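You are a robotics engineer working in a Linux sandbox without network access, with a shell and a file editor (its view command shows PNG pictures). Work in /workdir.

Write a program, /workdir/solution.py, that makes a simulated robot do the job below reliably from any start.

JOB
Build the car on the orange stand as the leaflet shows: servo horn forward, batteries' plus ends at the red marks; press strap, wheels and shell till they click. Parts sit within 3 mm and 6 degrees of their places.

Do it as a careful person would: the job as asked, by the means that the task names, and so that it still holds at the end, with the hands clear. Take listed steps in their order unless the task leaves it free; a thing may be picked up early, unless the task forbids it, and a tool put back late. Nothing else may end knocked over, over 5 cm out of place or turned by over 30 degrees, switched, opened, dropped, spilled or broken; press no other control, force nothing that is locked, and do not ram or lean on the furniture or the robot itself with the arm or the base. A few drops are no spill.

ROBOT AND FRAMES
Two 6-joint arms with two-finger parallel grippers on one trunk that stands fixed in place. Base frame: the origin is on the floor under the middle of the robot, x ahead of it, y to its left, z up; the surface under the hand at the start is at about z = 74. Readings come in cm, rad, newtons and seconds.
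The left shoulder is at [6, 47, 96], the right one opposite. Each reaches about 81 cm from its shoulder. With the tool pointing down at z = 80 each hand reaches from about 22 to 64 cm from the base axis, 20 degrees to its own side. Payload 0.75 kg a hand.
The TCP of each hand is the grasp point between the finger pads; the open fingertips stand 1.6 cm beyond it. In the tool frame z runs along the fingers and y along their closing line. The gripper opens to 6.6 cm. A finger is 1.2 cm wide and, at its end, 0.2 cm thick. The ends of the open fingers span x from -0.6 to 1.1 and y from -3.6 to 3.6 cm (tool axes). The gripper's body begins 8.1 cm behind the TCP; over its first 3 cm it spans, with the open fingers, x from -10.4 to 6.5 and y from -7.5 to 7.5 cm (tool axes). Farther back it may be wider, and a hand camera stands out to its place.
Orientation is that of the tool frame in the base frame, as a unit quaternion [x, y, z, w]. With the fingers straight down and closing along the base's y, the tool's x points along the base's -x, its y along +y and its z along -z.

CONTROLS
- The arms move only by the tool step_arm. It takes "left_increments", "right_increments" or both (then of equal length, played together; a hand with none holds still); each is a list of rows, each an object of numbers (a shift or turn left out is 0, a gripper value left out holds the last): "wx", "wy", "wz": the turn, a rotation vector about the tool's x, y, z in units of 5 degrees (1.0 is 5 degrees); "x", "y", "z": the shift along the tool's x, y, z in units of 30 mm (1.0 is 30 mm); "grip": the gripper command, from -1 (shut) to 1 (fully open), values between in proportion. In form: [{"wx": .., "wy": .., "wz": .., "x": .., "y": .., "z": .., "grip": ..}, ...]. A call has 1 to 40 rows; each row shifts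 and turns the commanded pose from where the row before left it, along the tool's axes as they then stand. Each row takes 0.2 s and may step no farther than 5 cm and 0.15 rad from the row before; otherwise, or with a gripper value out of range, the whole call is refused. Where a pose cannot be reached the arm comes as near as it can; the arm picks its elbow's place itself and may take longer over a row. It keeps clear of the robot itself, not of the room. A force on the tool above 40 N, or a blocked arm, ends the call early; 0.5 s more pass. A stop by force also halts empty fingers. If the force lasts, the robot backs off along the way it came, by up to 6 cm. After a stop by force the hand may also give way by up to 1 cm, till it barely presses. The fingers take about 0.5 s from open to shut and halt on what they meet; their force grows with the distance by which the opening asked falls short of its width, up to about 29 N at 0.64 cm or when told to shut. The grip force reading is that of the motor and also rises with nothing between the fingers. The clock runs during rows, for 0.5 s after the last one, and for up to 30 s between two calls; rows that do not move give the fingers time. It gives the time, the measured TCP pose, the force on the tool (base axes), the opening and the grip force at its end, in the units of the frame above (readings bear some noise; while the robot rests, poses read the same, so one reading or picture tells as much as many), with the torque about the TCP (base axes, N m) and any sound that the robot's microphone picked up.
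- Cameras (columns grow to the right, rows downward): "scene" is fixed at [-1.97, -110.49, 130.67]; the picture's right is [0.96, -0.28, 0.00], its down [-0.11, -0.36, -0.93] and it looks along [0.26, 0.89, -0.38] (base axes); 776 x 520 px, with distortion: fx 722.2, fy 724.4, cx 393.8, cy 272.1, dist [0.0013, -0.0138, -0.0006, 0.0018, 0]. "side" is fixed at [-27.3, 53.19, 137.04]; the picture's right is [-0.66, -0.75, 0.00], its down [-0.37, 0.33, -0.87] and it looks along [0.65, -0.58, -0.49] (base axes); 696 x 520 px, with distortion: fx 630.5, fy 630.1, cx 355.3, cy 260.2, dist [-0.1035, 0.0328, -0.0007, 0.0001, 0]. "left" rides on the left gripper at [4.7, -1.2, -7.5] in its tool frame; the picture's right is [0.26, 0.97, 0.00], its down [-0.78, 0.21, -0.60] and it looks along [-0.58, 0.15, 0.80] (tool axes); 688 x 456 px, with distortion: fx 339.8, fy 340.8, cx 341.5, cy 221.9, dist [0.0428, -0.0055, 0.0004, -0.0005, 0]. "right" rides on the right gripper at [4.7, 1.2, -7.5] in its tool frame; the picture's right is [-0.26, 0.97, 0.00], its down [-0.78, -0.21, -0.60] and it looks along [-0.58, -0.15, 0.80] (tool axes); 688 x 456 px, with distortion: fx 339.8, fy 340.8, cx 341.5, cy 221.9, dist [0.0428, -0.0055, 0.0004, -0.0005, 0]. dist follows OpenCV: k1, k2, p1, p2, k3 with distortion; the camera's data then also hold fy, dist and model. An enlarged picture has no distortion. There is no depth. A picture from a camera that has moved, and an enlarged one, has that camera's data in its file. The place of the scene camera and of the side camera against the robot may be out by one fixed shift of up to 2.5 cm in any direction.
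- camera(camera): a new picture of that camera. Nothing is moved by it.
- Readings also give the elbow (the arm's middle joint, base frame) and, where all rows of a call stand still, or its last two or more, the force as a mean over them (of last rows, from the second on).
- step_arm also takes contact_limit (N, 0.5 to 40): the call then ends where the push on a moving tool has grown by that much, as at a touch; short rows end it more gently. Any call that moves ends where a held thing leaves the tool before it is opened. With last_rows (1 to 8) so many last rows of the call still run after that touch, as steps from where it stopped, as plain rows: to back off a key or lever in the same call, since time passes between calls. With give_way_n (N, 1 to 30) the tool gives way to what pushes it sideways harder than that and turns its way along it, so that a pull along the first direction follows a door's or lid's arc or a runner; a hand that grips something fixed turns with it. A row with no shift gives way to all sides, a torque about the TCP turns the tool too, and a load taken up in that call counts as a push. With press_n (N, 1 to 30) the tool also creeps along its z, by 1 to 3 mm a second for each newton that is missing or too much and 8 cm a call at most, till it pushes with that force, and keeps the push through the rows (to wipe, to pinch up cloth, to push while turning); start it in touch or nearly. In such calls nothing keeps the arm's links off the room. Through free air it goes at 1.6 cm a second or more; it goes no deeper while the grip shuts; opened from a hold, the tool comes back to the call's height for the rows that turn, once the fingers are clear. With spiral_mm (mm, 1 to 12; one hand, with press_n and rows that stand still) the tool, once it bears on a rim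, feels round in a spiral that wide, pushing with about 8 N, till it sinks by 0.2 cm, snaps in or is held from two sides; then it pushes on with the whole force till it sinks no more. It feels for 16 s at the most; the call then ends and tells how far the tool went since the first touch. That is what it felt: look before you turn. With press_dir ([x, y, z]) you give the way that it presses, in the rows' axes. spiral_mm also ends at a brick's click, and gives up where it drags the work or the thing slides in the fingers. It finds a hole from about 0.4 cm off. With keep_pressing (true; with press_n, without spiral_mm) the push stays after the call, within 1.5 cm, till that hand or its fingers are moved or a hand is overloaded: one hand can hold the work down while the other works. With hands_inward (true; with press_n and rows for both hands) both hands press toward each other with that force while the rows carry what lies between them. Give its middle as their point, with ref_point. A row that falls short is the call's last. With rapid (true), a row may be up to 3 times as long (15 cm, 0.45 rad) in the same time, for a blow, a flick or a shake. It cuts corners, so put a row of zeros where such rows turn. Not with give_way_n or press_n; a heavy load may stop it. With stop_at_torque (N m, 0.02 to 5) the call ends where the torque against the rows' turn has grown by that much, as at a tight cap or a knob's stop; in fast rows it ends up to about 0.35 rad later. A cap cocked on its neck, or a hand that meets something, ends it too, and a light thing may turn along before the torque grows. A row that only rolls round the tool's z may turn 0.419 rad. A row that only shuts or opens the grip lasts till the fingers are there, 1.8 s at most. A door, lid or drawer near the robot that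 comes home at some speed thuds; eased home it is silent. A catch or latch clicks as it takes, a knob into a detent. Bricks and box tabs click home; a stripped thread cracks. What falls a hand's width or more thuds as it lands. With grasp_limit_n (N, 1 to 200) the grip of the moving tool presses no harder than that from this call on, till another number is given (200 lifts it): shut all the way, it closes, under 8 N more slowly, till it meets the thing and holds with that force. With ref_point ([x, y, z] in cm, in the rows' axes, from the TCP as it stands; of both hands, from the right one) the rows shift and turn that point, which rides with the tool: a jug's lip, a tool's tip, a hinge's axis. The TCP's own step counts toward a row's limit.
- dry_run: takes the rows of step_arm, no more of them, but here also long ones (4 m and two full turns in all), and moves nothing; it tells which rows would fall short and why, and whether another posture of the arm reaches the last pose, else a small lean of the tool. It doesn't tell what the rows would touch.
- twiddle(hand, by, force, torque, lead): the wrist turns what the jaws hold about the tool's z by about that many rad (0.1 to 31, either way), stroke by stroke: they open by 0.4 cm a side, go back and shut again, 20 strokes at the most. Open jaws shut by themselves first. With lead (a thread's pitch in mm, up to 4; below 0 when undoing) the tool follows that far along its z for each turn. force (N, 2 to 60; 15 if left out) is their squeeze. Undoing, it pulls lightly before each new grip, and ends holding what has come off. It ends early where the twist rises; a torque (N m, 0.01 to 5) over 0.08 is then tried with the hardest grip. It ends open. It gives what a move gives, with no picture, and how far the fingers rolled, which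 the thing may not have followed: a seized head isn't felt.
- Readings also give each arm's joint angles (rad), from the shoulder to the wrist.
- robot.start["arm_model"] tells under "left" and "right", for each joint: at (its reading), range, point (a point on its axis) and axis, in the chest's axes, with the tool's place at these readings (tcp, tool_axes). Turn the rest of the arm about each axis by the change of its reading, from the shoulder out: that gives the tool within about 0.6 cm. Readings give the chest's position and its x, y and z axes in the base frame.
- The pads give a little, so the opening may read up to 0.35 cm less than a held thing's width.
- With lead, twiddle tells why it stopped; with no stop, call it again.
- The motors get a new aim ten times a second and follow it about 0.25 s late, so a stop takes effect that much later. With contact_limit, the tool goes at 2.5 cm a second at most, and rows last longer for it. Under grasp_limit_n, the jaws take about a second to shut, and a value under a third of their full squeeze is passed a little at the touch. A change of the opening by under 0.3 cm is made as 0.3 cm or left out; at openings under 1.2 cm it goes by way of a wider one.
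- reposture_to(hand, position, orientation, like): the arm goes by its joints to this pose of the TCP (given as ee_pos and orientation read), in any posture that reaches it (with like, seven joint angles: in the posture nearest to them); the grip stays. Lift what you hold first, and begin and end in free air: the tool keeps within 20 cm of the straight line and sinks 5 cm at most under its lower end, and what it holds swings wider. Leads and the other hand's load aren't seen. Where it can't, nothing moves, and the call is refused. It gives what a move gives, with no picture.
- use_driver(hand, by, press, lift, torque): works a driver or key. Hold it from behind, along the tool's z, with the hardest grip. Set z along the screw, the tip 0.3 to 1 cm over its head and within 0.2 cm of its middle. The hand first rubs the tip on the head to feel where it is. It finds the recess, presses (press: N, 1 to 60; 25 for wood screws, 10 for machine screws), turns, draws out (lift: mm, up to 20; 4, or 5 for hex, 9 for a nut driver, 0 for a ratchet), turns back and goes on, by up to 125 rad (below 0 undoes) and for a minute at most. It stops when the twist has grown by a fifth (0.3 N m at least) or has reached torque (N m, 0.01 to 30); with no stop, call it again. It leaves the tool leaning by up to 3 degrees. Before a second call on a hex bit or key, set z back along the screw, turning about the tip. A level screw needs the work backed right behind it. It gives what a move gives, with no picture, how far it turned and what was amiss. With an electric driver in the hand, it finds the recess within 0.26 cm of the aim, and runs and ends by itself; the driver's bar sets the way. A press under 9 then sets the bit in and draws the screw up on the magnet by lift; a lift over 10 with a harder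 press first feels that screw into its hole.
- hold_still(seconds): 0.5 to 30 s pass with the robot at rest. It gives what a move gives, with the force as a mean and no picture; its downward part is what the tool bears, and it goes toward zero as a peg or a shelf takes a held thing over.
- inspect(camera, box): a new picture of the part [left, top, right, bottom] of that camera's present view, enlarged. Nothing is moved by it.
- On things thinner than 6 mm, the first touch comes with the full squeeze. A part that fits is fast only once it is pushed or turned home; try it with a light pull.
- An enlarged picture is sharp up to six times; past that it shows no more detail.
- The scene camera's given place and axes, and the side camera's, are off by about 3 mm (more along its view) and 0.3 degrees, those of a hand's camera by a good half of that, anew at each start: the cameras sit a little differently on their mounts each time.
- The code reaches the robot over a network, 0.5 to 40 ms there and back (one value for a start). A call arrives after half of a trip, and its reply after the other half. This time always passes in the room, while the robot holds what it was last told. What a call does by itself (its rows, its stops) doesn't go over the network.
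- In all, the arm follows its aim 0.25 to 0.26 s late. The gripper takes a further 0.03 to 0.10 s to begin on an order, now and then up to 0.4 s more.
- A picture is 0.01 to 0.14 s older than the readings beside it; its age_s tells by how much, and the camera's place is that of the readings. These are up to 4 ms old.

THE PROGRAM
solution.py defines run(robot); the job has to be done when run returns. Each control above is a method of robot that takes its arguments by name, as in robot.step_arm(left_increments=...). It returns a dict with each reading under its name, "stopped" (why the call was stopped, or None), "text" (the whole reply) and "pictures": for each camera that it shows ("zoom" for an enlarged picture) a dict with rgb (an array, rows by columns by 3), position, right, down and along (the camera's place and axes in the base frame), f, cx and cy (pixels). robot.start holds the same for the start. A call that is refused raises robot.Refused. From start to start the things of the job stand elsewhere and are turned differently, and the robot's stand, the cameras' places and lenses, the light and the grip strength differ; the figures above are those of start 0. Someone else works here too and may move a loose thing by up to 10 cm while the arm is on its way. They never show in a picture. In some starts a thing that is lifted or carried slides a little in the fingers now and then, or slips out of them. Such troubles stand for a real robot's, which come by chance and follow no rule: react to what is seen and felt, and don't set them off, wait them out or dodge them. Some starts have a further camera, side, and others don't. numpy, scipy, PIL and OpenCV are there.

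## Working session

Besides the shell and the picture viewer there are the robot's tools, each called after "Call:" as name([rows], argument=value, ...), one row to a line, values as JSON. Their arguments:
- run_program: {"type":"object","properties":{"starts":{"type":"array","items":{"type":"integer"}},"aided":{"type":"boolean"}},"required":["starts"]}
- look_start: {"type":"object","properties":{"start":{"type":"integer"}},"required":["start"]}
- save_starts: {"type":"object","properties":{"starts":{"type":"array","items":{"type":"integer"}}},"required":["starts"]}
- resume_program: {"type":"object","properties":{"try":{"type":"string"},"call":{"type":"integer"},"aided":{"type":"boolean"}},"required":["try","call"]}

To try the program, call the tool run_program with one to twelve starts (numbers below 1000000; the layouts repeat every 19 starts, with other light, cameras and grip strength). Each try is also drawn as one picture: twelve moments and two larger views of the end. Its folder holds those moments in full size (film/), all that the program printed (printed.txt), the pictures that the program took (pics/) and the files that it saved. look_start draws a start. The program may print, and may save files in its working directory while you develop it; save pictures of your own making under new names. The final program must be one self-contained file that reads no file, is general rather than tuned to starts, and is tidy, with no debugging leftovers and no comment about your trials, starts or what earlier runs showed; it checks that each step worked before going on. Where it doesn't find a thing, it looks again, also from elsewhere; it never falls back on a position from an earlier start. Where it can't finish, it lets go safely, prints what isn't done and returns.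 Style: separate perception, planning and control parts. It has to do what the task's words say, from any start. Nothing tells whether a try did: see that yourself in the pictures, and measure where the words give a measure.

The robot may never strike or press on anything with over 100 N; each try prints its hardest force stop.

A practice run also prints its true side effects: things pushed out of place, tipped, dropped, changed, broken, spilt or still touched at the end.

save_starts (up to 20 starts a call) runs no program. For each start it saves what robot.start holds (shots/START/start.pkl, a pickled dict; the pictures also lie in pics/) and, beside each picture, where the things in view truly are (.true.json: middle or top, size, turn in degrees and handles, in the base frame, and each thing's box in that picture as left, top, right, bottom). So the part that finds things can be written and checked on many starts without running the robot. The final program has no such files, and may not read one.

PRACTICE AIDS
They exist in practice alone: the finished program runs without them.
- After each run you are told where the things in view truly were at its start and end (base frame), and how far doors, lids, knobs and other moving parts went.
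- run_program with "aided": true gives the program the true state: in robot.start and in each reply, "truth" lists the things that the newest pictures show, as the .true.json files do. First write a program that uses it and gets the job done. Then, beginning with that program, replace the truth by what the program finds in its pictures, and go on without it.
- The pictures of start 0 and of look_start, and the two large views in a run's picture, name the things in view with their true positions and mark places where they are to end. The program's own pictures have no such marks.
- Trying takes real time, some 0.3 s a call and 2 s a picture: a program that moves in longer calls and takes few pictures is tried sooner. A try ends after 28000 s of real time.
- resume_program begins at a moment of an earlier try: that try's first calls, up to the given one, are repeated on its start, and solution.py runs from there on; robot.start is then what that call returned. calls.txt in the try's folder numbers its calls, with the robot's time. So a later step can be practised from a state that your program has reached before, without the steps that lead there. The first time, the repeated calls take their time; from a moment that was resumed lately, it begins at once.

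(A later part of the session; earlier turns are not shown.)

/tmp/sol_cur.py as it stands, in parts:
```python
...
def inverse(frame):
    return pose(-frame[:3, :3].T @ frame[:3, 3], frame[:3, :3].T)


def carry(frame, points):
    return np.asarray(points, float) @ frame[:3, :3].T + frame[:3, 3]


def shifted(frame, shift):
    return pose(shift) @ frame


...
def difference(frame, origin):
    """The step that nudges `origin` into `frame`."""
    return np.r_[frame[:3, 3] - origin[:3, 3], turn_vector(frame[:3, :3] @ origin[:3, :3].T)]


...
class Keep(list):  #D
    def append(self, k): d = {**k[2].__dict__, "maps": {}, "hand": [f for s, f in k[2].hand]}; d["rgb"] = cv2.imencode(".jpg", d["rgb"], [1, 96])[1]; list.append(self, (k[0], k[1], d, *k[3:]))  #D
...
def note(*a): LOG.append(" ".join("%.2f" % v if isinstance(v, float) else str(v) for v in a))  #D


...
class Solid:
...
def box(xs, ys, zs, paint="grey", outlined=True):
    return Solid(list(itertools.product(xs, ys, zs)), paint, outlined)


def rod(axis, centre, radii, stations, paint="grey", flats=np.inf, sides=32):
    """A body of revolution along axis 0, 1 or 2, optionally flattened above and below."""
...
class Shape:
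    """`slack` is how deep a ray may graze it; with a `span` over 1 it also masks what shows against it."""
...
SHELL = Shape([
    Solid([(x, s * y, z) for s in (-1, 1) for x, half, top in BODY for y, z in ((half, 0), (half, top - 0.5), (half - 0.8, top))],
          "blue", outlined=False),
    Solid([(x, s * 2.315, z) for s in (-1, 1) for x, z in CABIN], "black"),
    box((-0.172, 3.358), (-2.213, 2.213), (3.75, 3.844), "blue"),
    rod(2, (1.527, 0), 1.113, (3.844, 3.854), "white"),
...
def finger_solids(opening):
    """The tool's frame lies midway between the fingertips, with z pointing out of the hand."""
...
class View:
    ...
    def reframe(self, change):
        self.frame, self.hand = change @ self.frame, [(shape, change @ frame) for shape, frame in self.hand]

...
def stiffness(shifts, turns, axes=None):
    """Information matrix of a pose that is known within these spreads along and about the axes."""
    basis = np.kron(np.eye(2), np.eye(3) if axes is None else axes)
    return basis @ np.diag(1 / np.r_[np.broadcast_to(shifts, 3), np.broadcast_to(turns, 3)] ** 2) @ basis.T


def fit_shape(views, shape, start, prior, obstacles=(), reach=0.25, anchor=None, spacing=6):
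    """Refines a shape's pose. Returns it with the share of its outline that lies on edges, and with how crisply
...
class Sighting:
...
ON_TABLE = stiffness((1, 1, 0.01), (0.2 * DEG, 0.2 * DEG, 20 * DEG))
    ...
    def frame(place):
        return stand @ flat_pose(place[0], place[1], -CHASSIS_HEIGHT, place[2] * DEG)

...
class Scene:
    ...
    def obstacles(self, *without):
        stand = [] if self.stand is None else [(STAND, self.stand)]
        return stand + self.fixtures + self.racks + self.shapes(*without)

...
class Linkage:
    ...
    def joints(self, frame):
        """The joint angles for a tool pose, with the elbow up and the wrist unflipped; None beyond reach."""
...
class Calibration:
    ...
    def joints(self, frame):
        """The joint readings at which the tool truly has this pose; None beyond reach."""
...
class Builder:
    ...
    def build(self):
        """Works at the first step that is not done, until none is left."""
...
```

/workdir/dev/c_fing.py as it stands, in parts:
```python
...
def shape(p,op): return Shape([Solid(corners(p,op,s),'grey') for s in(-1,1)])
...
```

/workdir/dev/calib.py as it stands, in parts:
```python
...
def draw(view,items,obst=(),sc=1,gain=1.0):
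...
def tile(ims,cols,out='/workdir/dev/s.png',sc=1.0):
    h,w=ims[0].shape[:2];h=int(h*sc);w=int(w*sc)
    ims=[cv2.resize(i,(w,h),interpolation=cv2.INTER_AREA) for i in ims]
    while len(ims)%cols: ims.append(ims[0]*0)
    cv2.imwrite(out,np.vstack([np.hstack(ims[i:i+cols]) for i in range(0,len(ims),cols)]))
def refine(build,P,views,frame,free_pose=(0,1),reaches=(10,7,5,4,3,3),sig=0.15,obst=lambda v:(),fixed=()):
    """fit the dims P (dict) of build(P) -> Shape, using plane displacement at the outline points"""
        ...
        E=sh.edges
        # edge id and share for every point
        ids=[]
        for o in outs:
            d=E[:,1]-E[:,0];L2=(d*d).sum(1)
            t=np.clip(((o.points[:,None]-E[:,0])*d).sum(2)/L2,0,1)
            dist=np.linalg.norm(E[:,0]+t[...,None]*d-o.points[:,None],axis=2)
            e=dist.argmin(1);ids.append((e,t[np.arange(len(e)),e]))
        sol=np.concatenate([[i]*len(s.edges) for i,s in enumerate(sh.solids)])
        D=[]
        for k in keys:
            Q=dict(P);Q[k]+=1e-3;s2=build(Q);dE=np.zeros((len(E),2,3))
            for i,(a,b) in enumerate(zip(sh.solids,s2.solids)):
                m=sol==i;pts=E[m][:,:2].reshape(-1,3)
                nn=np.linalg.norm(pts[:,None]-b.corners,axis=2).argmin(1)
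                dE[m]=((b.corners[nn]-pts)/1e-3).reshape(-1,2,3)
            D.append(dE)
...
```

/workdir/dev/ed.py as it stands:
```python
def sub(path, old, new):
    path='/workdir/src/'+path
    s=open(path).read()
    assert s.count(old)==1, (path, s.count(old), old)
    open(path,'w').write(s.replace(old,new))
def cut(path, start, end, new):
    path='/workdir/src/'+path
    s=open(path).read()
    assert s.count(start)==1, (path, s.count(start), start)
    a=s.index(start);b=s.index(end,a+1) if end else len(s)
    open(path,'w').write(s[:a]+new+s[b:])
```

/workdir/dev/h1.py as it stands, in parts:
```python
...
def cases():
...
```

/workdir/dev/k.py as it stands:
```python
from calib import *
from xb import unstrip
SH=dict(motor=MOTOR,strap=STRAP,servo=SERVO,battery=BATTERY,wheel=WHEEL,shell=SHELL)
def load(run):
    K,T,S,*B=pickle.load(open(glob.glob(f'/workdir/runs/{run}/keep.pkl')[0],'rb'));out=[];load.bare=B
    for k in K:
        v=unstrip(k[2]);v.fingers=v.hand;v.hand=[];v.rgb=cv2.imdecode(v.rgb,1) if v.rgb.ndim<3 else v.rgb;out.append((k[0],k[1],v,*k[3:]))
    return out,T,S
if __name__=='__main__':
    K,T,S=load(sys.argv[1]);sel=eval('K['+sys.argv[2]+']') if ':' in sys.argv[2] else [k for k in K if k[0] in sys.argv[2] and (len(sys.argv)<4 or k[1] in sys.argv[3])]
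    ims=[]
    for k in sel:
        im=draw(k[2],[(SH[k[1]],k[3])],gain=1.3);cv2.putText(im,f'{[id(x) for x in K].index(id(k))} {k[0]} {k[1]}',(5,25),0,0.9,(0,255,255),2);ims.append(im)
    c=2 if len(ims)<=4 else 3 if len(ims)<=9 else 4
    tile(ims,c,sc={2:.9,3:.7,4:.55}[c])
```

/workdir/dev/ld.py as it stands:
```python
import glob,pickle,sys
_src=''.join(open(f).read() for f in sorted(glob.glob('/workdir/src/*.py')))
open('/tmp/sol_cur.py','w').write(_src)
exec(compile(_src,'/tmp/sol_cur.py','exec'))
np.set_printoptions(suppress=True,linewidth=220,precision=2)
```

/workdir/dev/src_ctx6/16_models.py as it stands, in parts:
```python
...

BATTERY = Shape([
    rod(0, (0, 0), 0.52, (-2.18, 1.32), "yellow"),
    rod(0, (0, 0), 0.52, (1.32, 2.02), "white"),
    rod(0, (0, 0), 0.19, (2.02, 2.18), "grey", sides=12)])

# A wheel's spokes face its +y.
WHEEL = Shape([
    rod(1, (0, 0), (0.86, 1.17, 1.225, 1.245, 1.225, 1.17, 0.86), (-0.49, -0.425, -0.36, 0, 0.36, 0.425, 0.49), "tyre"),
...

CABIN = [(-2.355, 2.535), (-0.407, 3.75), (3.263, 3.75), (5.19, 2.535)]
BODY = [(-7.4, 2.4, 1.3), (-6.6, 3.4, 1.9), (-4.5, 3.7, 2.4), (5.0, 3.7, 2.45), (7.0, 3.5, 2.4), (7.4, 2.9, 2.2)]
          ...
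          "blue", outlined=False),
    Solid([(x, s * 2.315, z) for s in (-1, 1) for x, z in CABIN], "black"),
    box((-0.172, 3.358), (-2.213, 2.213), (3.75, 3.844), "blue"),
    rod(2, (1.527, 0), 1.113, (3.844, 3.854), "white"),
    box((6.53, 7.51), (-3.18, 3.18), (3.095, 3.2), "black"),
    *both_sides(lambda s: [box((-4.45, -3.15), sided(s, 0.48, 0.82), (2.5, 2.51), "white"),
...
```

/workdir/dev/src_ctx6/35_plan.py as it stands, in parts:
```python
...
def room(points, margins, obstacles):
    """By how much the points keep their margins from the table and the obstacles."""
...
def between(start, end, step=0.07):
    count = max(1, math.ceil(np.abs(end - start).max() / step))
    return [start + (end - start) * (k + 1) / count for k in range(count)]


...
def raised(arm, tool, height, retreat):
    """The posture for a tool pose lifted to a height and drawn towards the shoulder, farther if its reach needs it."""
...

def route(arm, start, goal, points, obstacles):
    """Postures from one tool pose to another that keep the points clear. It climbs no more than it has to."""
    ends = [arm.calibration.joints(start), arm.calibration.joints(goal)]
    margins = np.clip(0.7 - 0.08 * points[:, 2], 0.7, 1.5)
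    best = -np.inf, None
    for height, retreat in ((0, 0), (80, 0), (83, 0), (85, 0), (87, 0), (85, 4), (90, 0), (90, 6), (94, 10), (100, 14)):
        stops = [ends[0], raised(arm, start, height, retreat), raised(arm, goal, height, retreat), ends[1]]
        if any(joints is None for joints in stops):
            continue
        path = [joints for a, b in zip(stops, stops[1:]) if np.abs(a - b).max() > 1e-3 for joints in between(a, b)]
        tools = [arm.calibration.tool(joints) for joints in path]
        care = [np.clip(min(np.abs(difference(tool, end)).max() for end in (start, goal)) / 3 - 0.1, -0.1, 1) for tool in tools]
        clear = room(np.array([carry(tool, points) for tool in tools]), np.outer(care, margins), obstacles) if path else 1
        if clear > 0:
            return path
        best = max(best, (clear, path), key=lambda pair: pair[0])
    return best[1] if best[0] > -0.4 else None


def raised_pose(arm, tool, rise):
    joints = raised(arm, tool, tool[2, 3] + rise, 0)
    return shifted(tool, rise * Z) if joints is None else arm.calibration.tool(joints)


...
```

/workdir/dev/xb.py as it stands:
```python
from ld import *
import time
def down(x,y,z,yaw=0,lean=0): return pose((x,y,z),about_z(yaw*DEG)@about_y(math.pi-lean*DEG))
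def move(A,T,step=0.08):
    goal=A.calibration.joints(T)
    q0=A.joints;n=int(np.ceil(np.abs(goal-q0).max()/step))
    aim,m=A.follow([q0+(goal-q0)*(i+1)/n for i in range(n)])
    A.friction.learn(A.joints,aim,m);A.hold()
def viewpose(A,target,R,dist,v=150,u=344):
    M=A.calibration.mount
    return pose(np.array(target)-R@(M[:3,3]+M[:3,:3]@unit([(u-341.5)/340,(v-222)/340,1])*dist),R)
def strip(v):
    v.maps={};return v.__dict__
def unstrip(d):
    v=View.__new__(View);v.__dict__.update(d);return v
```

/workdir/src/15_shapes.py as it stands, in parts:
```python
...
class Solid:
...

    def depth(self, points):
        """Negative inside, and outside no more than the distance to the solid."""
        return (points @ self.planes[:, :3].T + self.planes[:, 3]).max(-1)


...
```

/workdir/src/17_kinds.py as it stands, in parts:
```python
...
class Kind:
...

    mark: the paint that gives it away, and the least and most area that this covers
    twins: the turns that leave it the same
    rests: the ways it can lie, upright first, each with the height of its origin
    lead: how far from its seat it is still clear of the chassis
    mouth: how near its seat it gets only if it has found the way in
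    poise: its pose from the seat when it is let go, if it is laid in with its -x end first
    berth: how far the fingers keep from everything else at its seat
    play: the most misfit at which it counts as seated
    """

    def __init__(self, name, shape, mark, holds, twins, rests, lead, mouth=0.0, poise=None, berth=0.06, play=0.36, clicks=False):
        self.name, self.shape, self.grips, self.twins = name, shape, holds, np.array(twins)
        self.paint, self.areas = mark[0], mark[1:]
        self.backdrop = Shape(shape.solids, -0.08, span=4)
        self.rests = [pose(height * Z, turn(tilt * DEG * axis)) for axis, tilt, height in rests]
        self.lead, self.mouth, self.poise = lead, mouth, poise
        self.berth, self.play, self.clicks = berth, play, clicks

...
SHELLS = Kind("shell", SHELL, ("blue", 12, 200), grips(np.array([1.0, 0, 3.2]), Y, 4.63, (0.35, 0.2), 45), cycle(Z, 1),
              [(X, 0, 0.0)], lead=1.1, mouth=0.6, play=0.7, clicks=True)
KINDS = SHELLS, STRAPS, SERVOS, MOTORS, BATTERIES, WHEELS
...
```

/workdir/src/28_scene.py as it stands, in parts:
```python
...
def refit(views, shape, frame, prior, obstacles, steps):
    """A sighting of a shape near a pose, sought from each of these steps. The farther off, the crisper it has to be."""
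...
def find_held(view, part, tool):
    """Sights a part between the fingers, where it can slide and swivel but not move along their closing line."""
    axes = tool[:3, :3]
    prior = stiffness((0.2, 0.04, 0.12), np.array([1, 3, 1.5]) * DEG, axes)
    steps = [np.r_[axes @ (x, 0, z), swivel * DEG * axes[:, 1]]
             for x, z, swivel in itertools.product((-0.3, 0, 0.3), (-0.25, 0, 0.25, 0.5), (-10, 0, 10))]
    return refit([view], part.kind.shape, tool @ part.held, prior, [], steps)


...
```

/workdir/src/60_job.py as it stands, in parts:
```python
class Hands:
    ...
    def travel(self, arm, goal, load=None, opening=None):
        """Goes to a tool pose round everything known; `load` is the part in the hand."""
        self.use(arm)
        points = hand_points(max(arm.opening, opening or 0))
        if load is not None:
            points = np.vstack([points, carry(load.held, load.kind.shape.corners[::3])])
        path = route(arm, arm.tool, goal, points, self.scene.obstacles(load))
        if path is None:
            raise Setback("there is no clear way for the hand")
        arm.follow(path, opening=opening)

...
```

View /workdir/dev/s.png

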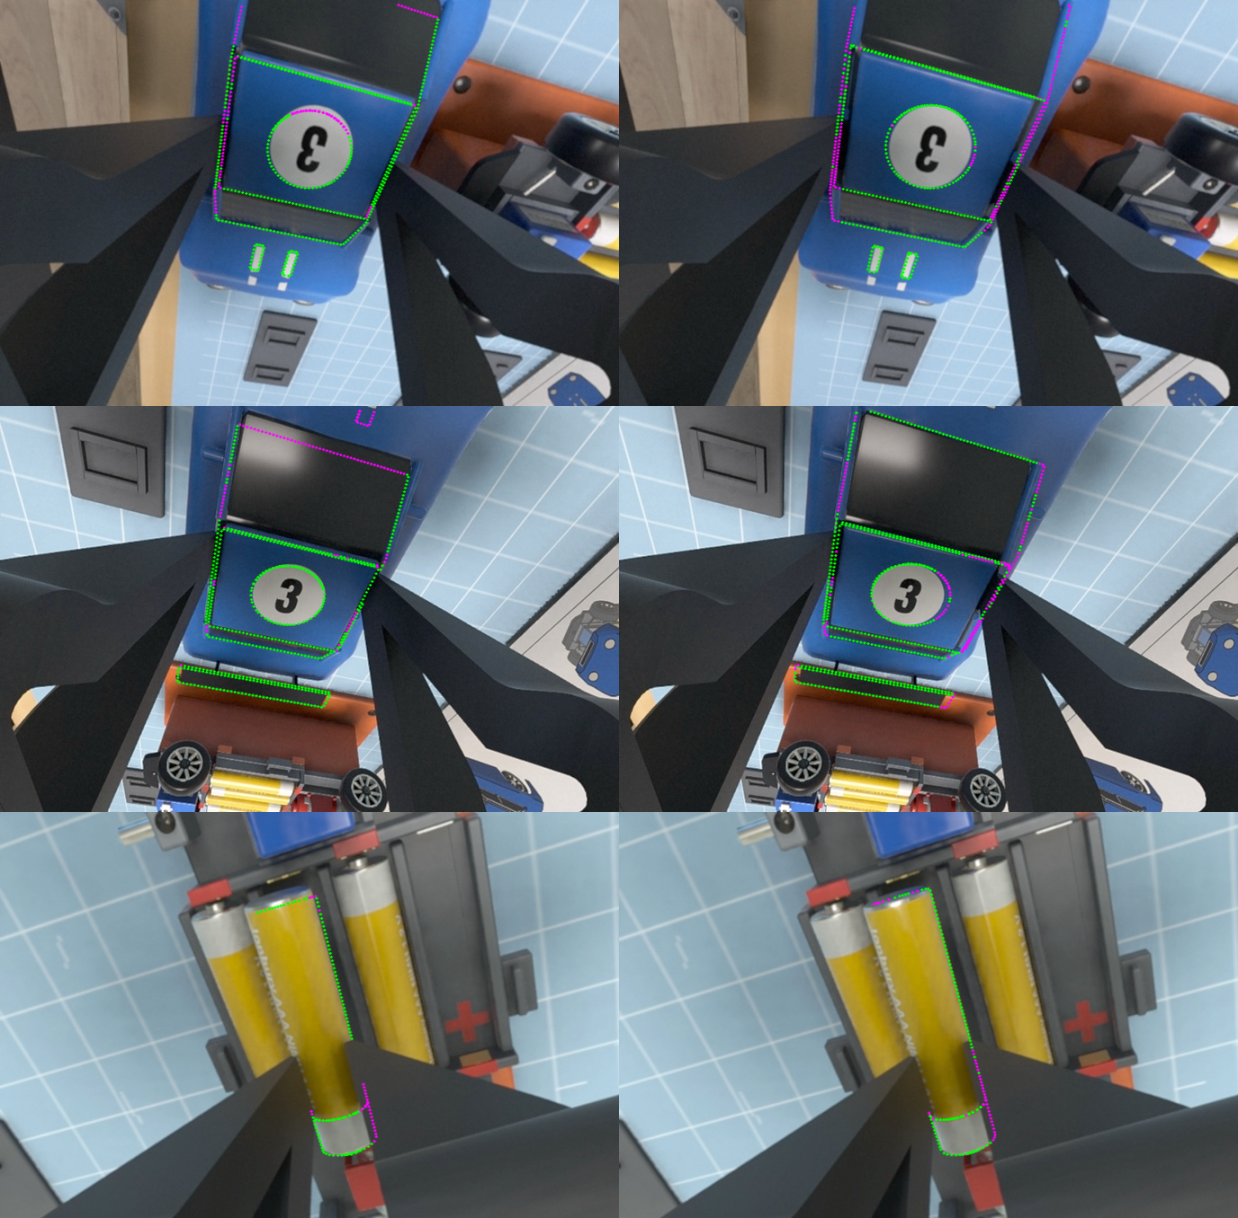

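```bash
cd /workdir/dev; cat > m1.py <<'E'
from k import *
import ld
RUNS=['026_start4','026_start9','027_start96','027_start97','027_start100','028_start103','028_start105','028_start106']
def close(name,maxd=18):
    out=[]
    for run in RUNS:
        K,T,S=load(run)
        for k in K:
            if k[0]=='identify' and k[1]==name and np.linalg.norm(k[2].frame[:3,3]-k[3][:3,3])<maxd:
                v=k[2];v.hand=[(Shape(finger_solids(6.6),-0.08),v.fingers[0])]
                if fit_shape([v],SH[name],k[3],ON_TABLE,[],0.1)[1]>0.75: out.append([v,k[3]])
    return out
def calib(build,P,VF,fixed=(),it=3):
    for _ in range(it):
        sh=build(P);sc=[]
        for vf in VF:
            f,e,c=fit_shape([vf[0]],sh,vf[1],ON_TABLE,[],0.1);vf[0].reframe(inverse(f));vf[1]=np.eye(4);sc.append((e,c))
        print(np.mean(sc,0));P,_=refine(build,P,[v for v,_ in VF],np.eye(4),free_pose=(),reaches=(8,5,4),fixed=fixed)
    return P
if __name__=='__main__':
    VF=close('shell');print(len(VF))
    def shell(P):
        cab=[(-2.355,2.535),(-0.407,3.75),(3.263,3.75),(5.19,2.535)]
        return Shape([SHELL.solids[0],
         Solid([(x,s*P['w'],z) for s in(-1,1) for x,z in [(P['x0'],2.535),(P['x1'],3.75),(P['x2'],3.75),(P['x3'],2.535)]],'black'),
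         box((P['r0'],P['r1']),(-P['rw'],P['rw']),(3.75,3.844),'blue'),rod(2,(P['cx'],0),P['cr'],(3.844,3.854),'white'),
         box((P['w0'],P['w1']),(-P['ww'],P['ww']),(3.095,3.2),'black'),*SHELL.solids[5:]])
    P=calib(shell,dict(w=2.17,x0=-2.355,x1=-0.407,x2=3.263,x3=5.19,r0=-0.172,r1=3.358,rw=2.213,cx=1.527,cr=1.113,w0=6.53,w1=7.51,ww=3.18),VF,fixed=('cx',))
    tile([draw(v,[(shell(P),f)],gain=1.5) for v,f in VF[:4]],2,sc=.9)
    VF=close('battery')[::2];print(len(VF))
    def bat(P):
        return Shape([rod(0,(0,0),P['rc'],(P['e'],P['a']),'grey'),rod(0,(0,0),P['r'],(P['a'],P['b']),'yellow'),rod(0,(0,0),P['r'],(P['b'],P['c']),'white'),rod(0,(0,0),0.19,(P['c'],2.18),'grey',sides=12)])
    P=calib(bat,dict(rc=0.49,e=-2.2,a=-2.11,b=1.32,c=2.02,r=0.52),VF,fixed=('b',))
    tile([draw(v,[(bat(P),f)],gain=1.3) for v,f in VF[:4]],2,'/workdir/dev/s2.png',sc=.9)
E
python m1.py
```

```text
16
[0.91 0.83]Traceback (most recent call last):
  File "/workdir/dev/m1.py", line 28, in <module>
    P=calib(shell,dict(w=2.17,x0=-2.355,x1=-0.407,x2=3.263,x3=5.19,r0=-0.172,r1=3.358,rw=2.213,cx=1.527,cr=1.113,w0=6.53,w1=7.51,ww=3.18),VF,fixed=('cx',))
  File "/workdir/dev/m1.py", line 18, in calib
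    print(np.mean(sc,0));P,_=refine(build,P,[v for v,_ in VF],np.eye(4),free_pose=(),reaches=(8,5,4),fixed=fixed)
                             ~~~~~~^^^^^^^^^^^^^^^^^^^^^^^^^^^^^^^^^^^^^^^^^^^^^^^^^^^^^^^^^^^^^^^^^^^^^^^^^^^^^^
  File "/workdir/dev/calib.py", line 35, in refine
    m=sol==i;pts=E[m][:,:2].reshape(-1,3)
                 ~^^^
IndexError: boolean index did not match indexed array along axis 0; size of axis is 156 but size of corresponding boolean axis is 242
```

View /workdir/dev/s.png

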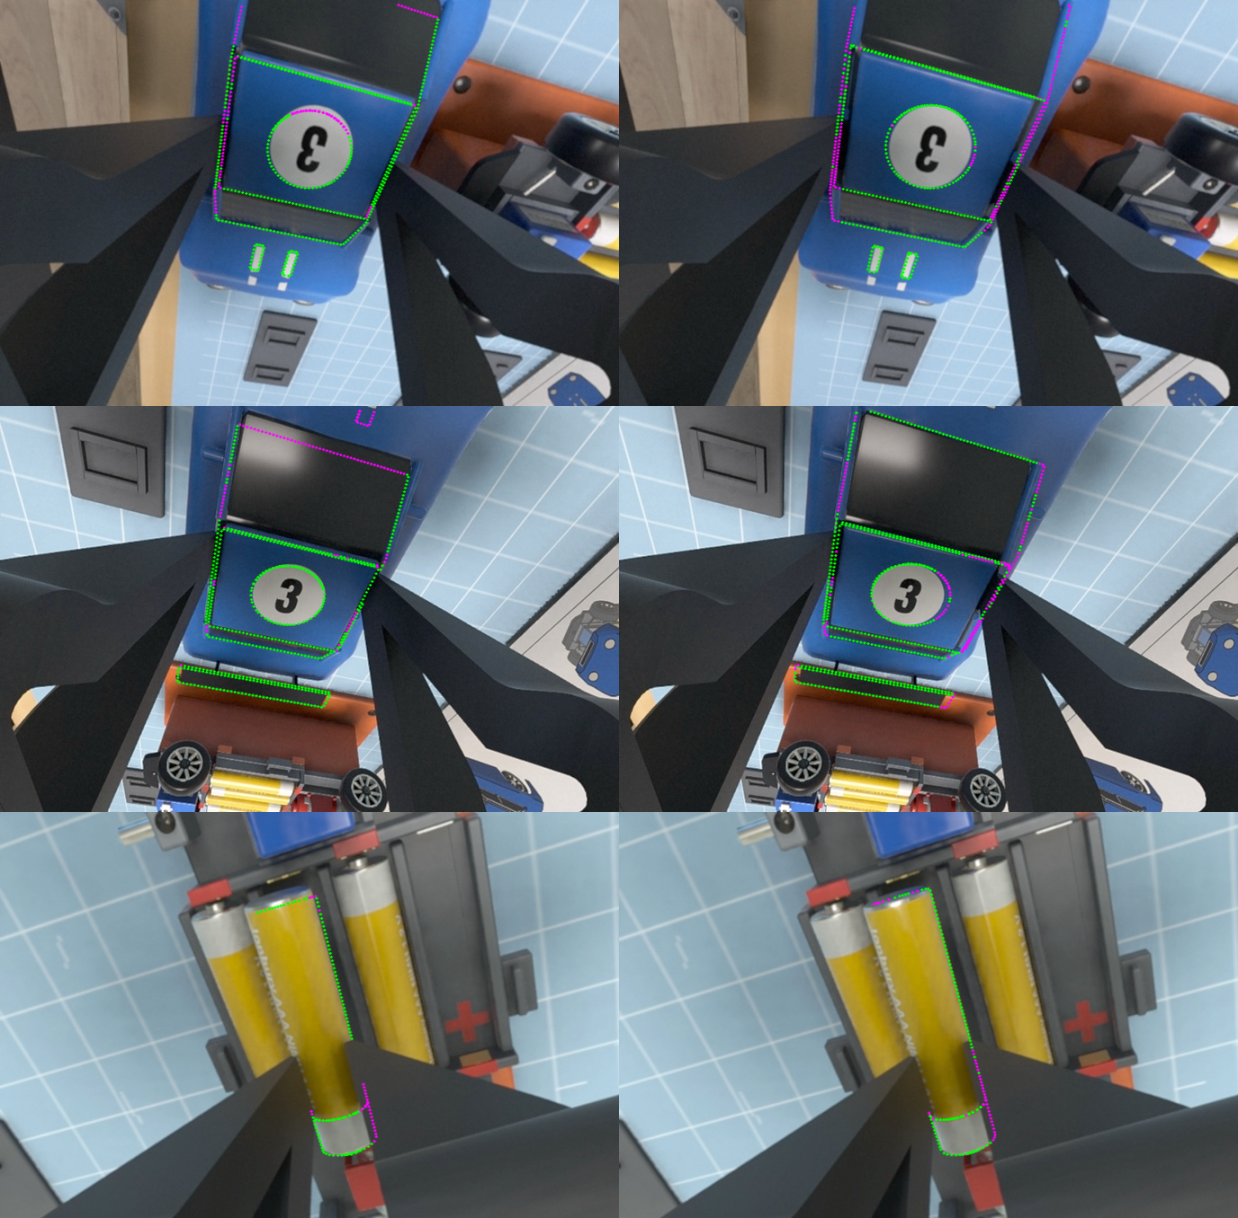

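View /workdir/dev/s2.png

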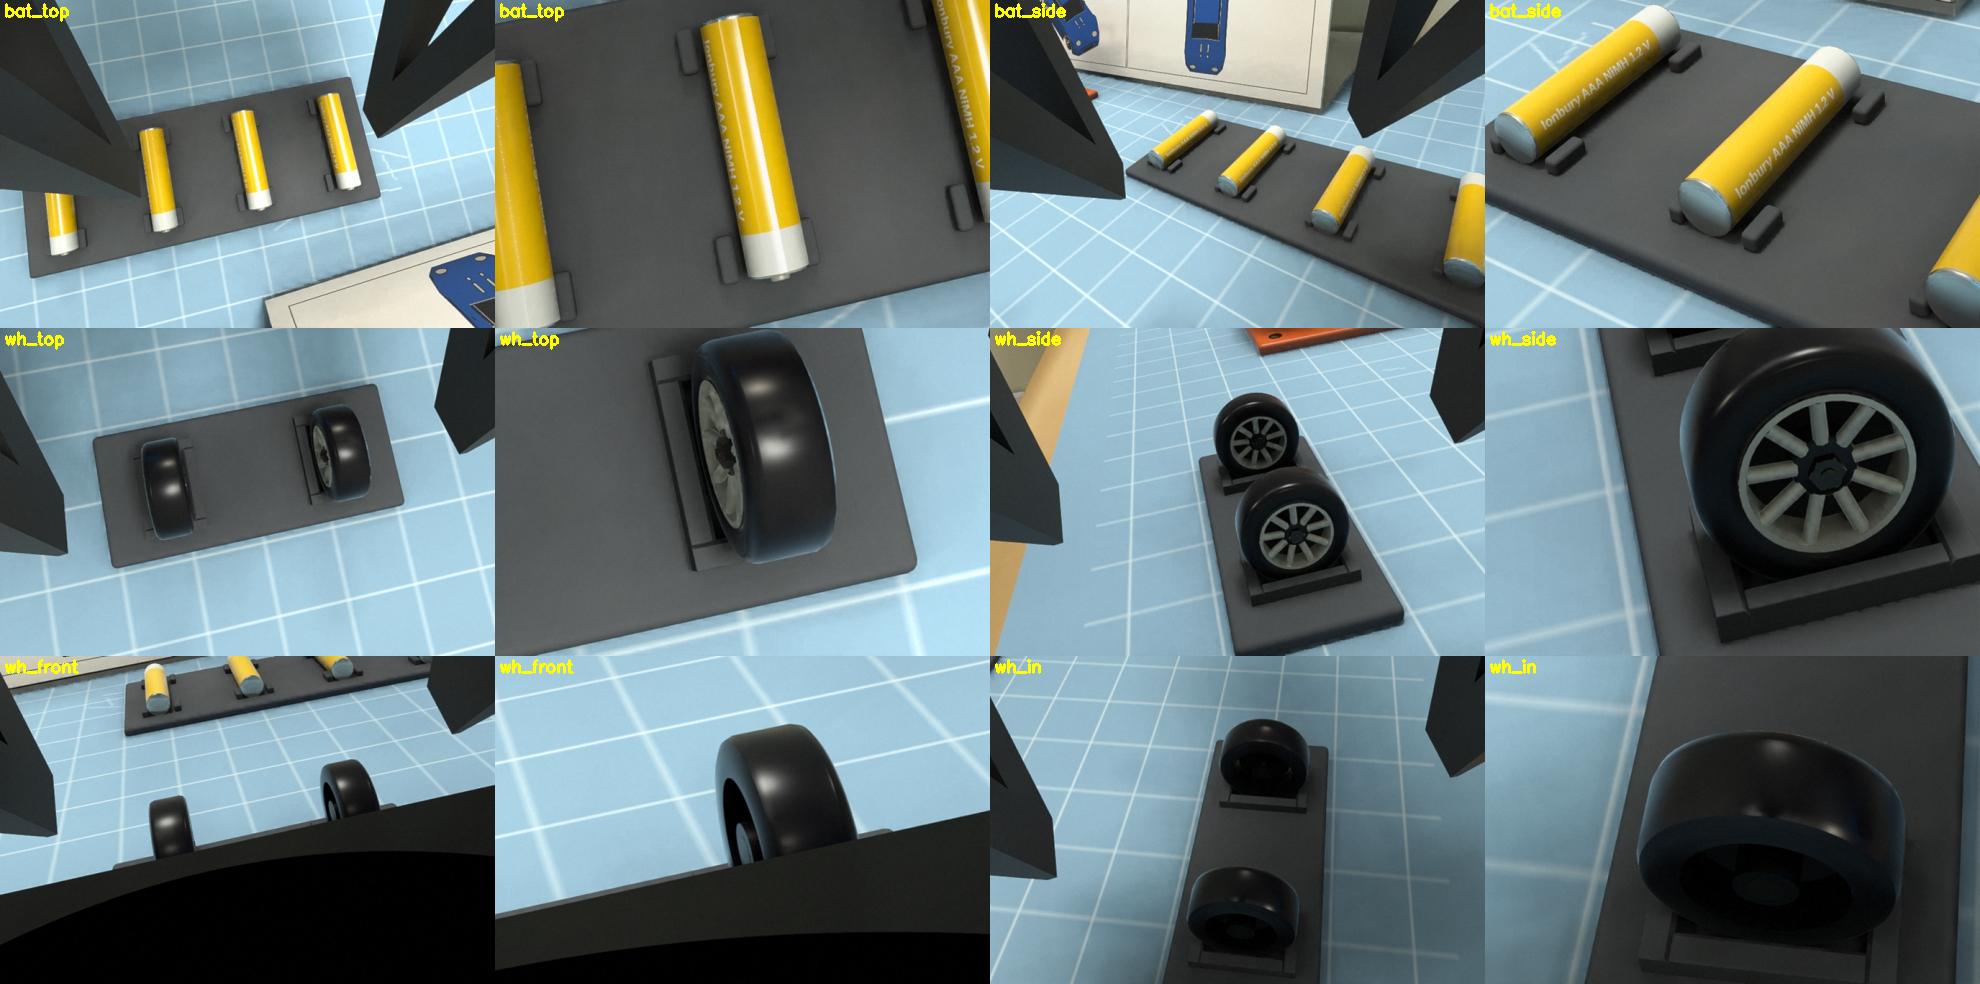

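```bash
cd /workdir/dev; sed -i 's/sol=np.concatenate(\[\[i\]\*len(s.edges) for i,s in enumerate(sh.solids)\])/sol=np.concatenate([[i]*len(s.edges) for i,s in enumerate(sh.solids) if s.outlined])/' calib.py; python m1.py
```

```text
16
[0.91 0.83]
score 0.601 [0. 0. 0.] yaw 0.00 {'w': 2.309, 'x0': -2.342, 'x1': 0.199, 'x2': 3.163, 'x3': 5.212, 'r0': -0.198, 'r1': 3.358, 'rw': 2.215, 'cx': 1.527, 'cr': 1.126, 'w0': 6.523, 'w1': 7.493, 'ww': 3.173}
[0.93 0.87]
score 0.611 [0. 0. 0.] yaw 0.00 {'w': 2.336, 'x0': -2.344, 'x1': 0.389, 'x2': 3.006, 'x3': 5.206, 'r0': -0.203, 'r1': 3.355, 'rw': 2.216, 'cx': 1.527, 'cr': 1.127, 'w0': 6.518, 'w1': 7.488, 'ww': 3.175}
[0.94 0.88]
score 0.612 [0. 0. 0.] yaw 0.00 {'w': 2.346, 'x0': -2.347, 'x1': 0.462, 'x2': 2.947, 'x3': 5.202, 'r0': -0.207, 'r1': 3.353, 'rw': 2.215, 'cx': 1.527, 'cr': 1.127, 'w0': 6.514, 'w1': 7.484, 'ww': 3.175}
17
[0.88 0.74]
score 0.533 [0. 0. 0.] yaw 0.00 {'rc': 0.541, 'e': -2.205, 'a': -2.187, 'b': 1.32, 'c': 2.039, 'r': 0.524}
[0.95 0.82]
score 0.535 [0. 0. 0.] yaw 0.00 {'rc': 0.564, 'e': -2.203, 'a': -2.185, 'b': 1.32, 'c': 2.042, 'r': 0.525}
[0.94 0.82]
score 0.537 [0. 0. 0.] yaw 0.00 {'rc': 0.57, 'e': -2.2, 'a': -2.184, 'b': 1.32, 'c': 2.042, 'r': 0.525}
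```

```bash
cd /workdir/dev; python - <<'E'
from h1 import *
def sq(s): return Shape([Solid(o.corners*(1,s,1),o.paint,o.outlined) for o in SHELL.solids])
S_={s:sq(s) for s in (1,.98,.96,.94,.92,.9)}
for run,i,kind,v,tool,ref in cases():
    if kind is SHELLS:
        pr=stiffness((0.2,0.04,0.12),np.array([1,3,1.5])*DEG,tool[:3,:3]);o=[]
        for s,sh in S_.items():
            f,e,c=fit_shape([v],sh,ref,pr,[],0.2);o.append((c,difference(inverse(tool)@f,inverse(tool)@ref)[2]))
        print(run,i,np.array(o).T.ravel())
E
grep -h "grasp .* 4.63" ../runs/02[678]*/log.txt | cut -c1-20 | paste -sd' '
```

```text
026_start4 64 [ 0.55  0.63  0.73  0.78  0.82  0.81  0.06  0.1   0.13  0.07  0.04 -0.04]
026_start4 66 [ 0.78  0.8   0.72  0.62  0.57  0.49  0.01 -0.04 -0.06 -0.01 -0.01  0.01]
026_start9 58 [ 0.85  0.83  0.72  0.62  0.54  0.49 -0.02 -0.08 -0.13 -0.06 -0.05 -0.03]
027_start97 69 [ 0.66  0.7   0.68  0.77  0.87  0.88  0.03 -0.01 -0.02  0.06  0.04 -0.01]
027_start97 71 [ 0.85  0.79  0.69  0.6   0.54  0.47 -0.03 -0.07 -0.08 -0.06 -0.04 -0.03]
027_start100 62 [ 0.58  0.6   0.61  0.72  0.75  0.75  0.12  0.09  0.08  0.1   0.01 -0.03]
027_start100 64 [ 0.8   0.76  0.67  0.55  0.49  0.45 -0.01 -0.06 -0.06 -0.04 -0.01  0.02]
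028_start105 62 [ 0.65  0.7   0.78  0.82  0.86  0.83  0.   -0.05  0.03  0.02 -0.05 -0.1 ]
028_start105 64 [ 0.81  0.76  0.67  0.55  0.51  0.44 -0.02 -0.04 -0.04  0.01  0.    0.03]
028_start106 79 [ 0.58  0.62  0.68  0.75  0.82  0.84 -0.02 -0.02  0.02  0.09 -0.   -0.06]
028_start106 81 [ 0.74  0.72  0.64  0.56  0.51  0.46 -0.01 -0.03 -0.05 -0.01  0.    0.01]
  grasp 4.48 4.63 fr   grasp 4.45 4.63 fr   grasp 4.45 4.63 fr   grasp 4.43 4.63 fr   grasp 4.48 4.63 fr   grasp 4.48 4.63 fr   grasp 4.52 4.63 fr   grasp 4.52 4.63 fr   grasp 4.44 4.63 fr   grasp 4.44 4.63 fr   grasp 4.58 4.63 fr   grasp 4.48 4.63 fr   grasp 4.48 4.63 fr   grasp 4.45 4.63 fr   grasp 4.45 4.63 fr   grasp 4.44 4.63 fr   grasp 4.44 4.63 fr   grasp 4.44 4.63 fr
```

```bash
cd /workdir/dev; python - <<'E'
from h1 import *
def sq(s): return Shape([Solid(o.corners*(1,s,1),o.paint,o.outlined) for o in SHELL.solids])
ims=[]
for run,i,kind,v,tool,ref in cases():
    if kind is SHELLS:
        L=inverse(ref)@tool;print(run,i,L[:3,3],L[:3,2],L[:3,0])
        if run=='028_start106':
            s=.9 if i==79 else 1
            pr=stiffness((0.2,0.04,0.12),np.array([1,3,1.5])*DEG,tool[:3,:3]);f=fit_shape([v],sq(s),ref,pr,[],0.2)[0]
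            ims.append(draw(v,[(sq(s),f)],gain=1.5))
tile(ims,2,sc=.9)
E
```

```text
026_start4 64 [0.94 0.   2.81] [ 0. -0. -1.] [ 1. -0.  0.]
026_start4 66 [1.   0.02 2.82] [-0.02 -0.01 -1.  ] [-1.   -0.    0.02]
026_start9 58 [1.11 0.01 2.85] [ 0.12  0.   -0.99] [0.99 0.   0.12]
027_start97 69 [1.05 0.07 3.29] [ 0.23 -0.02 -0.97] [0.97 0.   0.23]
027_start97 71 [ 1.1  -0.02  2.81] [ 0.25 -0.   -0.97] [ 0.97 -0.    0.25]
027_start100 62 [ 1.09 -0.08  3.01] [ 0.13  0.01 -0.99] [-0.99 -0.   -0.13]
027_start100 64 [0.96 0.02 2.91] [-0.13 -0.   -0.99] [-0.99 -0.01  0.13]
028_start105 62 [1.04 0.07 3.02] [ 0.13 -0.02 -0.99] [0.99 0.   0.13]
028_start105 64 [0.87 0.01 2.86] [-0.14  0.   -0.99] [-0.99 -0.    0.14]
028_start106 79 [0.99 0.05 2.95] [-0.01 -0.01 -1.  ] [ 1.    0.   -0.01]
028_start106 81 [1.06 0.02 2.97] [-0.02 -0.01 -1.  ] [-1.   -0.    0.02]
```

View /workdir/dev/s.png

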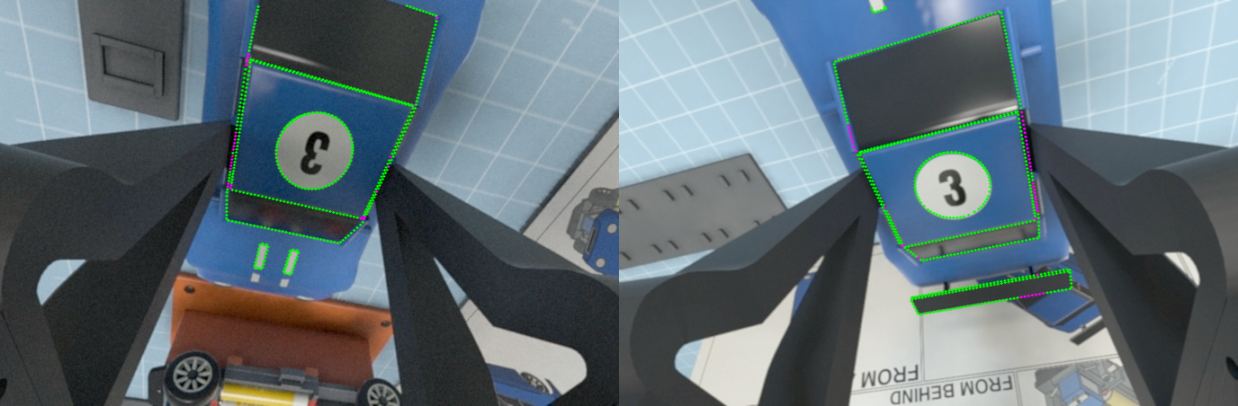

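```bash
cd /workdir/dev; python - <<'E'
from h1 import *
def sq(sh,s): return Shape([Solid(o.corners*(1,s,1),o.paint,o.outlined) for o in sh.solids])
for run,i,kind,v,tool,ref in cases():
    if kind in (MOTORS,STRAPS,SERVOS,SHELLS):
        pr=stiffness((0.2,0.04,0.12),np.array([1,3,1.5])*DEG,tool[:3,:3]);o=[]
        for s in (1,.96,.92,.88):
            f,e,c=fit_shape([v],sq(kind.shape,s),ref,pr,[],0.2);o.append(c)
        if kind is SHELLS or tool[2,3]<79 : print(run,i,kind.name,'z %.1f'%tool[2,3],np.array(o),v.lens[0,0].round(1),v.lens[1,1].round(1),v.rgb.shape,np.linalg.svd(ref[:3,:3])[1].round(3).tolist(),np.linalg.svd(v.frame[:3,:3])[1].round(3).tolist())
E
```

```text
026_start4 16 motor z 77.0 [0.41 0.38 0.35 0.31] 705.2 705.2 (452, 688, 3) [1.0, 1.0, 1.0] [1.0, 1.0, 1.0]
026_start4 64 shell z 79.2 [0.55 0.73 0.82 0.77] 381.4 381.4 (452, 688, 3) [1.0, 1.0, 1.0] [1.0, 1.0, 1.0]
026_start4 66 shell z 83.4 [0.78 0.72 0.57 0.47] 380.6 380.6 (452, 688, 3) [1.0, 1.0, 1.0] [1.0, 1.0, 1.0]
026_start9 58 shell z 83.6 [0.85 0.72 0.54 0.46] 381.6 381.6 (452, 688, 3) [1.0, 1.0, 1.0] [1.0, 1.0, 1.0]
027_start97 16 motor z 76.9 [0.44 0.43 0.39 0.35] 758.4 758.4 (452, 688, 3) [1.0, 1.0, 1.0] [1.0, 1.0, 1.0]
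027_start97 22 strap z 76.6 [0.8  0.63 0.48 0.41] 1228.4 1228.4 (452, 688, 3) [1.0, 1.0, 1.0] [1.0, 1.0, 1.0]
027_start97 26 servo z 76.7 [0.69 0.65 0.65 0.53] 974.3 974.3 (452, 688, 3) [1.0, 1.0, 1.0] [1.0, 1.0, 1.0]
027_start97 69 shell z 79.2 [0.66 0.68 0.87 0.8 ] 381.4 381.4 (452, 688, 3) [1.0, 1.0, 1.0] [1.0, 1.0, 1.0]
027_start97 71 shell z 83.8 [0.85 0.69 0.54 0.49] 381.5 381.5 (452, 688, 3) [1.0, 1.0, 1.0] [1.0, 1.0, 1.0]
027_start100 18 strap z 77.6 [0.85 0.67 0.65 0.65] 993.3 993.3 (452, 688, 3) [1.0, 1.0, 1.0] [1.0, 1.0, 1.0]
027_start100 62 shell z 78.9 [0.58 0.61 0.75 0.71] 381.4 381.4 (452, 688, 3) [1.0, 1.0, 1.0] [1.0, 1.0, 1.0]
027_start100 64 shell z 83.8 [0.8  0.67 0.49 0.43] 381.5 381.5 (452, 688, 3) [1.0, 1.0, 1.0] [1.0, 1.0, 1.0]
028_start102 18 motor z 77.0 [0.42 0.42 0.36 0.28] 818.2 818.2 (452, 688, 3) [1.0, 1.0, 1.0] [1.0, 1.0, 1.0]
028_start105 62 shell z 79.5 [0.65 0.78 0.86 0.74] 381.6 381.6 (452, 688, 3) [1.0, 1.0, 1.0] [1.0, 1.0, 1.0]
028_start105 64 shell z 83.6 [0.81 0.67 0.51 0.44] 380.6 380.6 (452, 688, 3) [1.0, 1.0, 1.0] [1.0, 1.0, 1.0]
028_start106 16 motor z 76.8 [0.62 0.53 0.51 0.51] 1107.4 1107.4 (452, 688, 3) [1.0, 1.0, 1.0] [1.0, 1.0, 1.0]
028_start106 79 shell z 79.2 [0.58 0.68 0.82 0.76] 381.4 381.4 (452, 688, 3) [1.0, 1.0, 1.0] [1.0, 1.0, 1.0]
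028_start106 81 shell z 83.7 [0.74 0.64 0.51 0.45] 381.6 381.6 (452, 688, 3) [1.0, 1.0, 1.0] [1.0, 1.0, 1.0]
```

```bash
cd /workdir/dev; python - <<'E'
from ed import *
cut('16_models.py','BATTERY = Shape([','# A wheel','''BATTERY = Shape([
    rod(0, (0, 0), 0.535, (-2.2, -2.185)),
    rod(0, (0, 0), 0.522, (-2.185, 1.32), "yellow"),
    rod(0, (0, 0), 0.522, (1.32, 2.04), "white"),
    rod(0, (0, 0), 0.19, (2.04, 2.2), sides=12)])

''')
sub('16_models.py','CABIN = [(-2.355, 2.535), (-0.407, 3.75), (3.263, 3.75), (5.19, 2.535)]','CABIN = [(-2.347, 2.535), (0.1, 3.75), (3.15, 3.75), (5.2, 2.535)]')
sub('16_models.py','s * 2.315, z','s * 2.33, z')
sub('16_models.py','box((-0.172, 3.358), (-2.213, 2.213)','box((-0.205, 3.354), (-2.215, 2.215)')
sub('16_models.py','1.113, (3.844','1.127, (3.844')
sub('16_models.py','box((6.53, 7.51), (-3.18, 3.18)','box((6.515, 7.485), (-3.175, 3.175)')
sub('15_shapes.py','''    def depth(self, points):
        heights = np.asarray''','''    def narrowed(self, share):
        return Shape([Solid(s.corners * (1, share, 1), s.paint, s.outlined) for s in self.solids])

    def depth(self, points):
        heights = np.asarray''')
sub('17_kinds.py','''    play: the most misfit at which it counts as seated
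''','''    play: the most misfit at which it counts as seated
    gives: the shares of its width that it may shrink to in a grip
''')
sub('17_kinds.py','''berth=0.06, play=0.36, clicks=False):''','''berth=0.06, play=0.36,
                 clicks=False, gives=()):''')
sub('17_kinds.py','''        self.backdrop = Shape''','''        self.gripped = [shape] + [shape.narrowed(share) for share in gives]
        self.backdrop = Shape''')
sub('17_kinds.py','play=0.7, clicks=True)','play=0.7, clicks=True, gives=[0.92])')
sub('28_scene.py','''    return refit([view], part.kind.shape, tool @ part.held, prior, [], steps)''','''    return max((refit([view], shape, tool @ part.held, prior, [], steps) for shape in part.kind.gripped), key=lambda seen: seen.crispness)''')
E
python h1.py
```

```text
026_start9 32 battery 1 [-0.26 -0.38] [ 0.14 -0.01 -0.19] 2.6663026853956593 0.81
027_start100 36 battery 1 [ 0.26 -0.31] [ 0.1   0.02 -0.18] 2.851701202942582 0.86
028_start106 39 battery 1 [-0.14 -0.39] [ 0.14  0.05 -0.14] -4.459130704863774 0.75
028_start106 48 battery 1 [ 0.09 -0.31] [ 0.09  0.   -0.2 ] 5.029016894817072 0.67
('motor', 0) 11 err med 0.02 >0.2: 0  edges min 0.63 med 0.72
('motor', 1) 11 err med 0.07 >0.2: 0  edges min 0.63 med 0.73
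('strap', 0) 9 err med 0.04 >0.2: 0  edges min 0.82 med 0.93
('strap', 1) 9 err med 0.04 >0.2: 0  edges min 0.80 med 0.93
('servo', 0) 8 err med 0.05 >0.2: 0  edges min 0.75 med 0.84
('servo', 1) 8 err med 0.06 >0.2: 0  edges min 0.75 med 0.83
('battery', 0) 41 err med 0.05 >0.2: 0  edges min 0.66 med 0.84
('battery', 1) 41 err med 0.07 >0.2: 4  edges min 0.62 med 0.84
('wheel', 0) 29 err med 0.01 >0.2: 0  edges min 0.85 med 0.95
('wheel', 1) 29 err med 0.01 >0.2: 0  edges min 0.85 med 0.95
('shell', 0) 11 err med 0.06 >0.2: 0  edges min 0.89 med 0.91
('shell', 1) 11 err med 0.06 >0.2: 0  edges min 0.89 med 0.90
108.80062341690063
```

```bash
cd /workdir; cat solution.py; cd dev; python -c "
import x3, ld
print('ok', len(ld._src.splitlines()))"; grep -n "gripped\|backdrop\|crispness" ../src/*.py | cut -c1-140
```

```text
import sys; sys.path.insert(0,'/workdir/dev')
from x3 import run
ok 2098
../src/17_kinds.py:46:        self.gripped = [shape] + [shape.narrowed(share) for share in gives]
../src/17_kinds.py:47:        self.backdrop = Shape(shape.solids, -0.08, span=4)
../src/27_find.py:128:        self.frame, self.edges, self.crispness = fit_shape(views, shape, start, prior, obstacles, reach)
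../src/28_scene.py:71:    return max((refit([view], shape, tool @ part.held, prior, [], steps) for shape in part.kind.gripped), key=lambda s
../src/60_job.py:176:        wide.hand = [(finger_mask(move.grip.width), tool)] + [(part.kind.backdrop, frame) for frame in fellows]
```

```bash
cd /workdir/dev; python - <<'E'
from ed import *
cut('35_plan.py','def route(','def raised_pose','''def low_ways(arm, start, goal):
    """Corners of ways that stay near the table, and turn the hand there, before they climb to the goal."""
    first, sunk = arm.calibration.joints(start), raised(arm, shifted(goal, (start - goal)[2, 3] * Z), 0, 0)
    if sunk is None or first is None or goal[2, 3] < start[2, 3] + 3:
        return
    for share, lift, extra in sorted(itertools.product((0.8, 0.7, 0.6, 0.45, 0.3), (0, 2.2), (0, 1.5)),
                                     key=lambda way: way[0] * way[1] + (1 - way[0]) * (6 + way[2])):
        foot = arm.calibration.tool(np.r_[(first + share * (sunk - first))[:5], sunk[5]])
        low, high = start[2, 3] + lift, goal[2, 3] + extra
        yield [raised(arm, tool, height, 0) for tool, height in ((start, low), (foot, low), (foot, high), (goal, high))]


def high_ways(arm, start, goal):
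    for height, retreat in ((0, 0), (80, 0), (83, 0), (85, 0), (87, 0), (85, 4), (90, 0), (90, 6), (94, 10), (100, 14)):
        yield [raised(arm, tool, height, retreat) for tool in (start, goal)]


def route(arm, start, goal, points, obstacles, laden):
    """Postures from one tool pose to another that keep the points clear. It climbs no more than it has to."""
    margins = np.clip(0.7 - 0.08 * points[:, 2], 0.7, 1.5)
    best = -np.inf, None
    for corners in itertools.chain(low_ways(arm, start, goal) if laden else (), high_ways(arm, start, goal)):
        stops = [arm.calibration.joints(start), *corners, arm.calibration.joints(goal)]
        if any(joints is None for joints in stops):
            continue
        path = [joints for a, b in zip(stops, stops[1:]) if np.abs(a - b).max() > 1e-3 for joints in between(a, b)]
        tools = [arm.calibration.tool(joints) for joints in path]
        care = [np.clip(min(np.abs(difference(tool, end)).max() for end in (start, goal)) / 3 - 0.1, -0.1, 1) for tool in tools]
        clear = room(np.array([carry(tool, points) for tool in tools]), np.outer(care, margins), obstacles) if path else 1
        if clear > 0:
            if laden: note("  route", len(corners), len(path), np.array([t[2, 3] for t in tools[::max(1, len(tools) // 8)]]).round(1))  #D
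            return path
        best = max(best, (clear, path), key=lambda pair: pair[0])
    return best[1] if best[0] > -0.4 else None


''')
sub('60_job.py','self.scene.obstacles(load))\n        if path is None','self.scene.obstacles(load), load is not None)\n        if path is None')
E
python -c "import x3"
```

```text
(no output)
```

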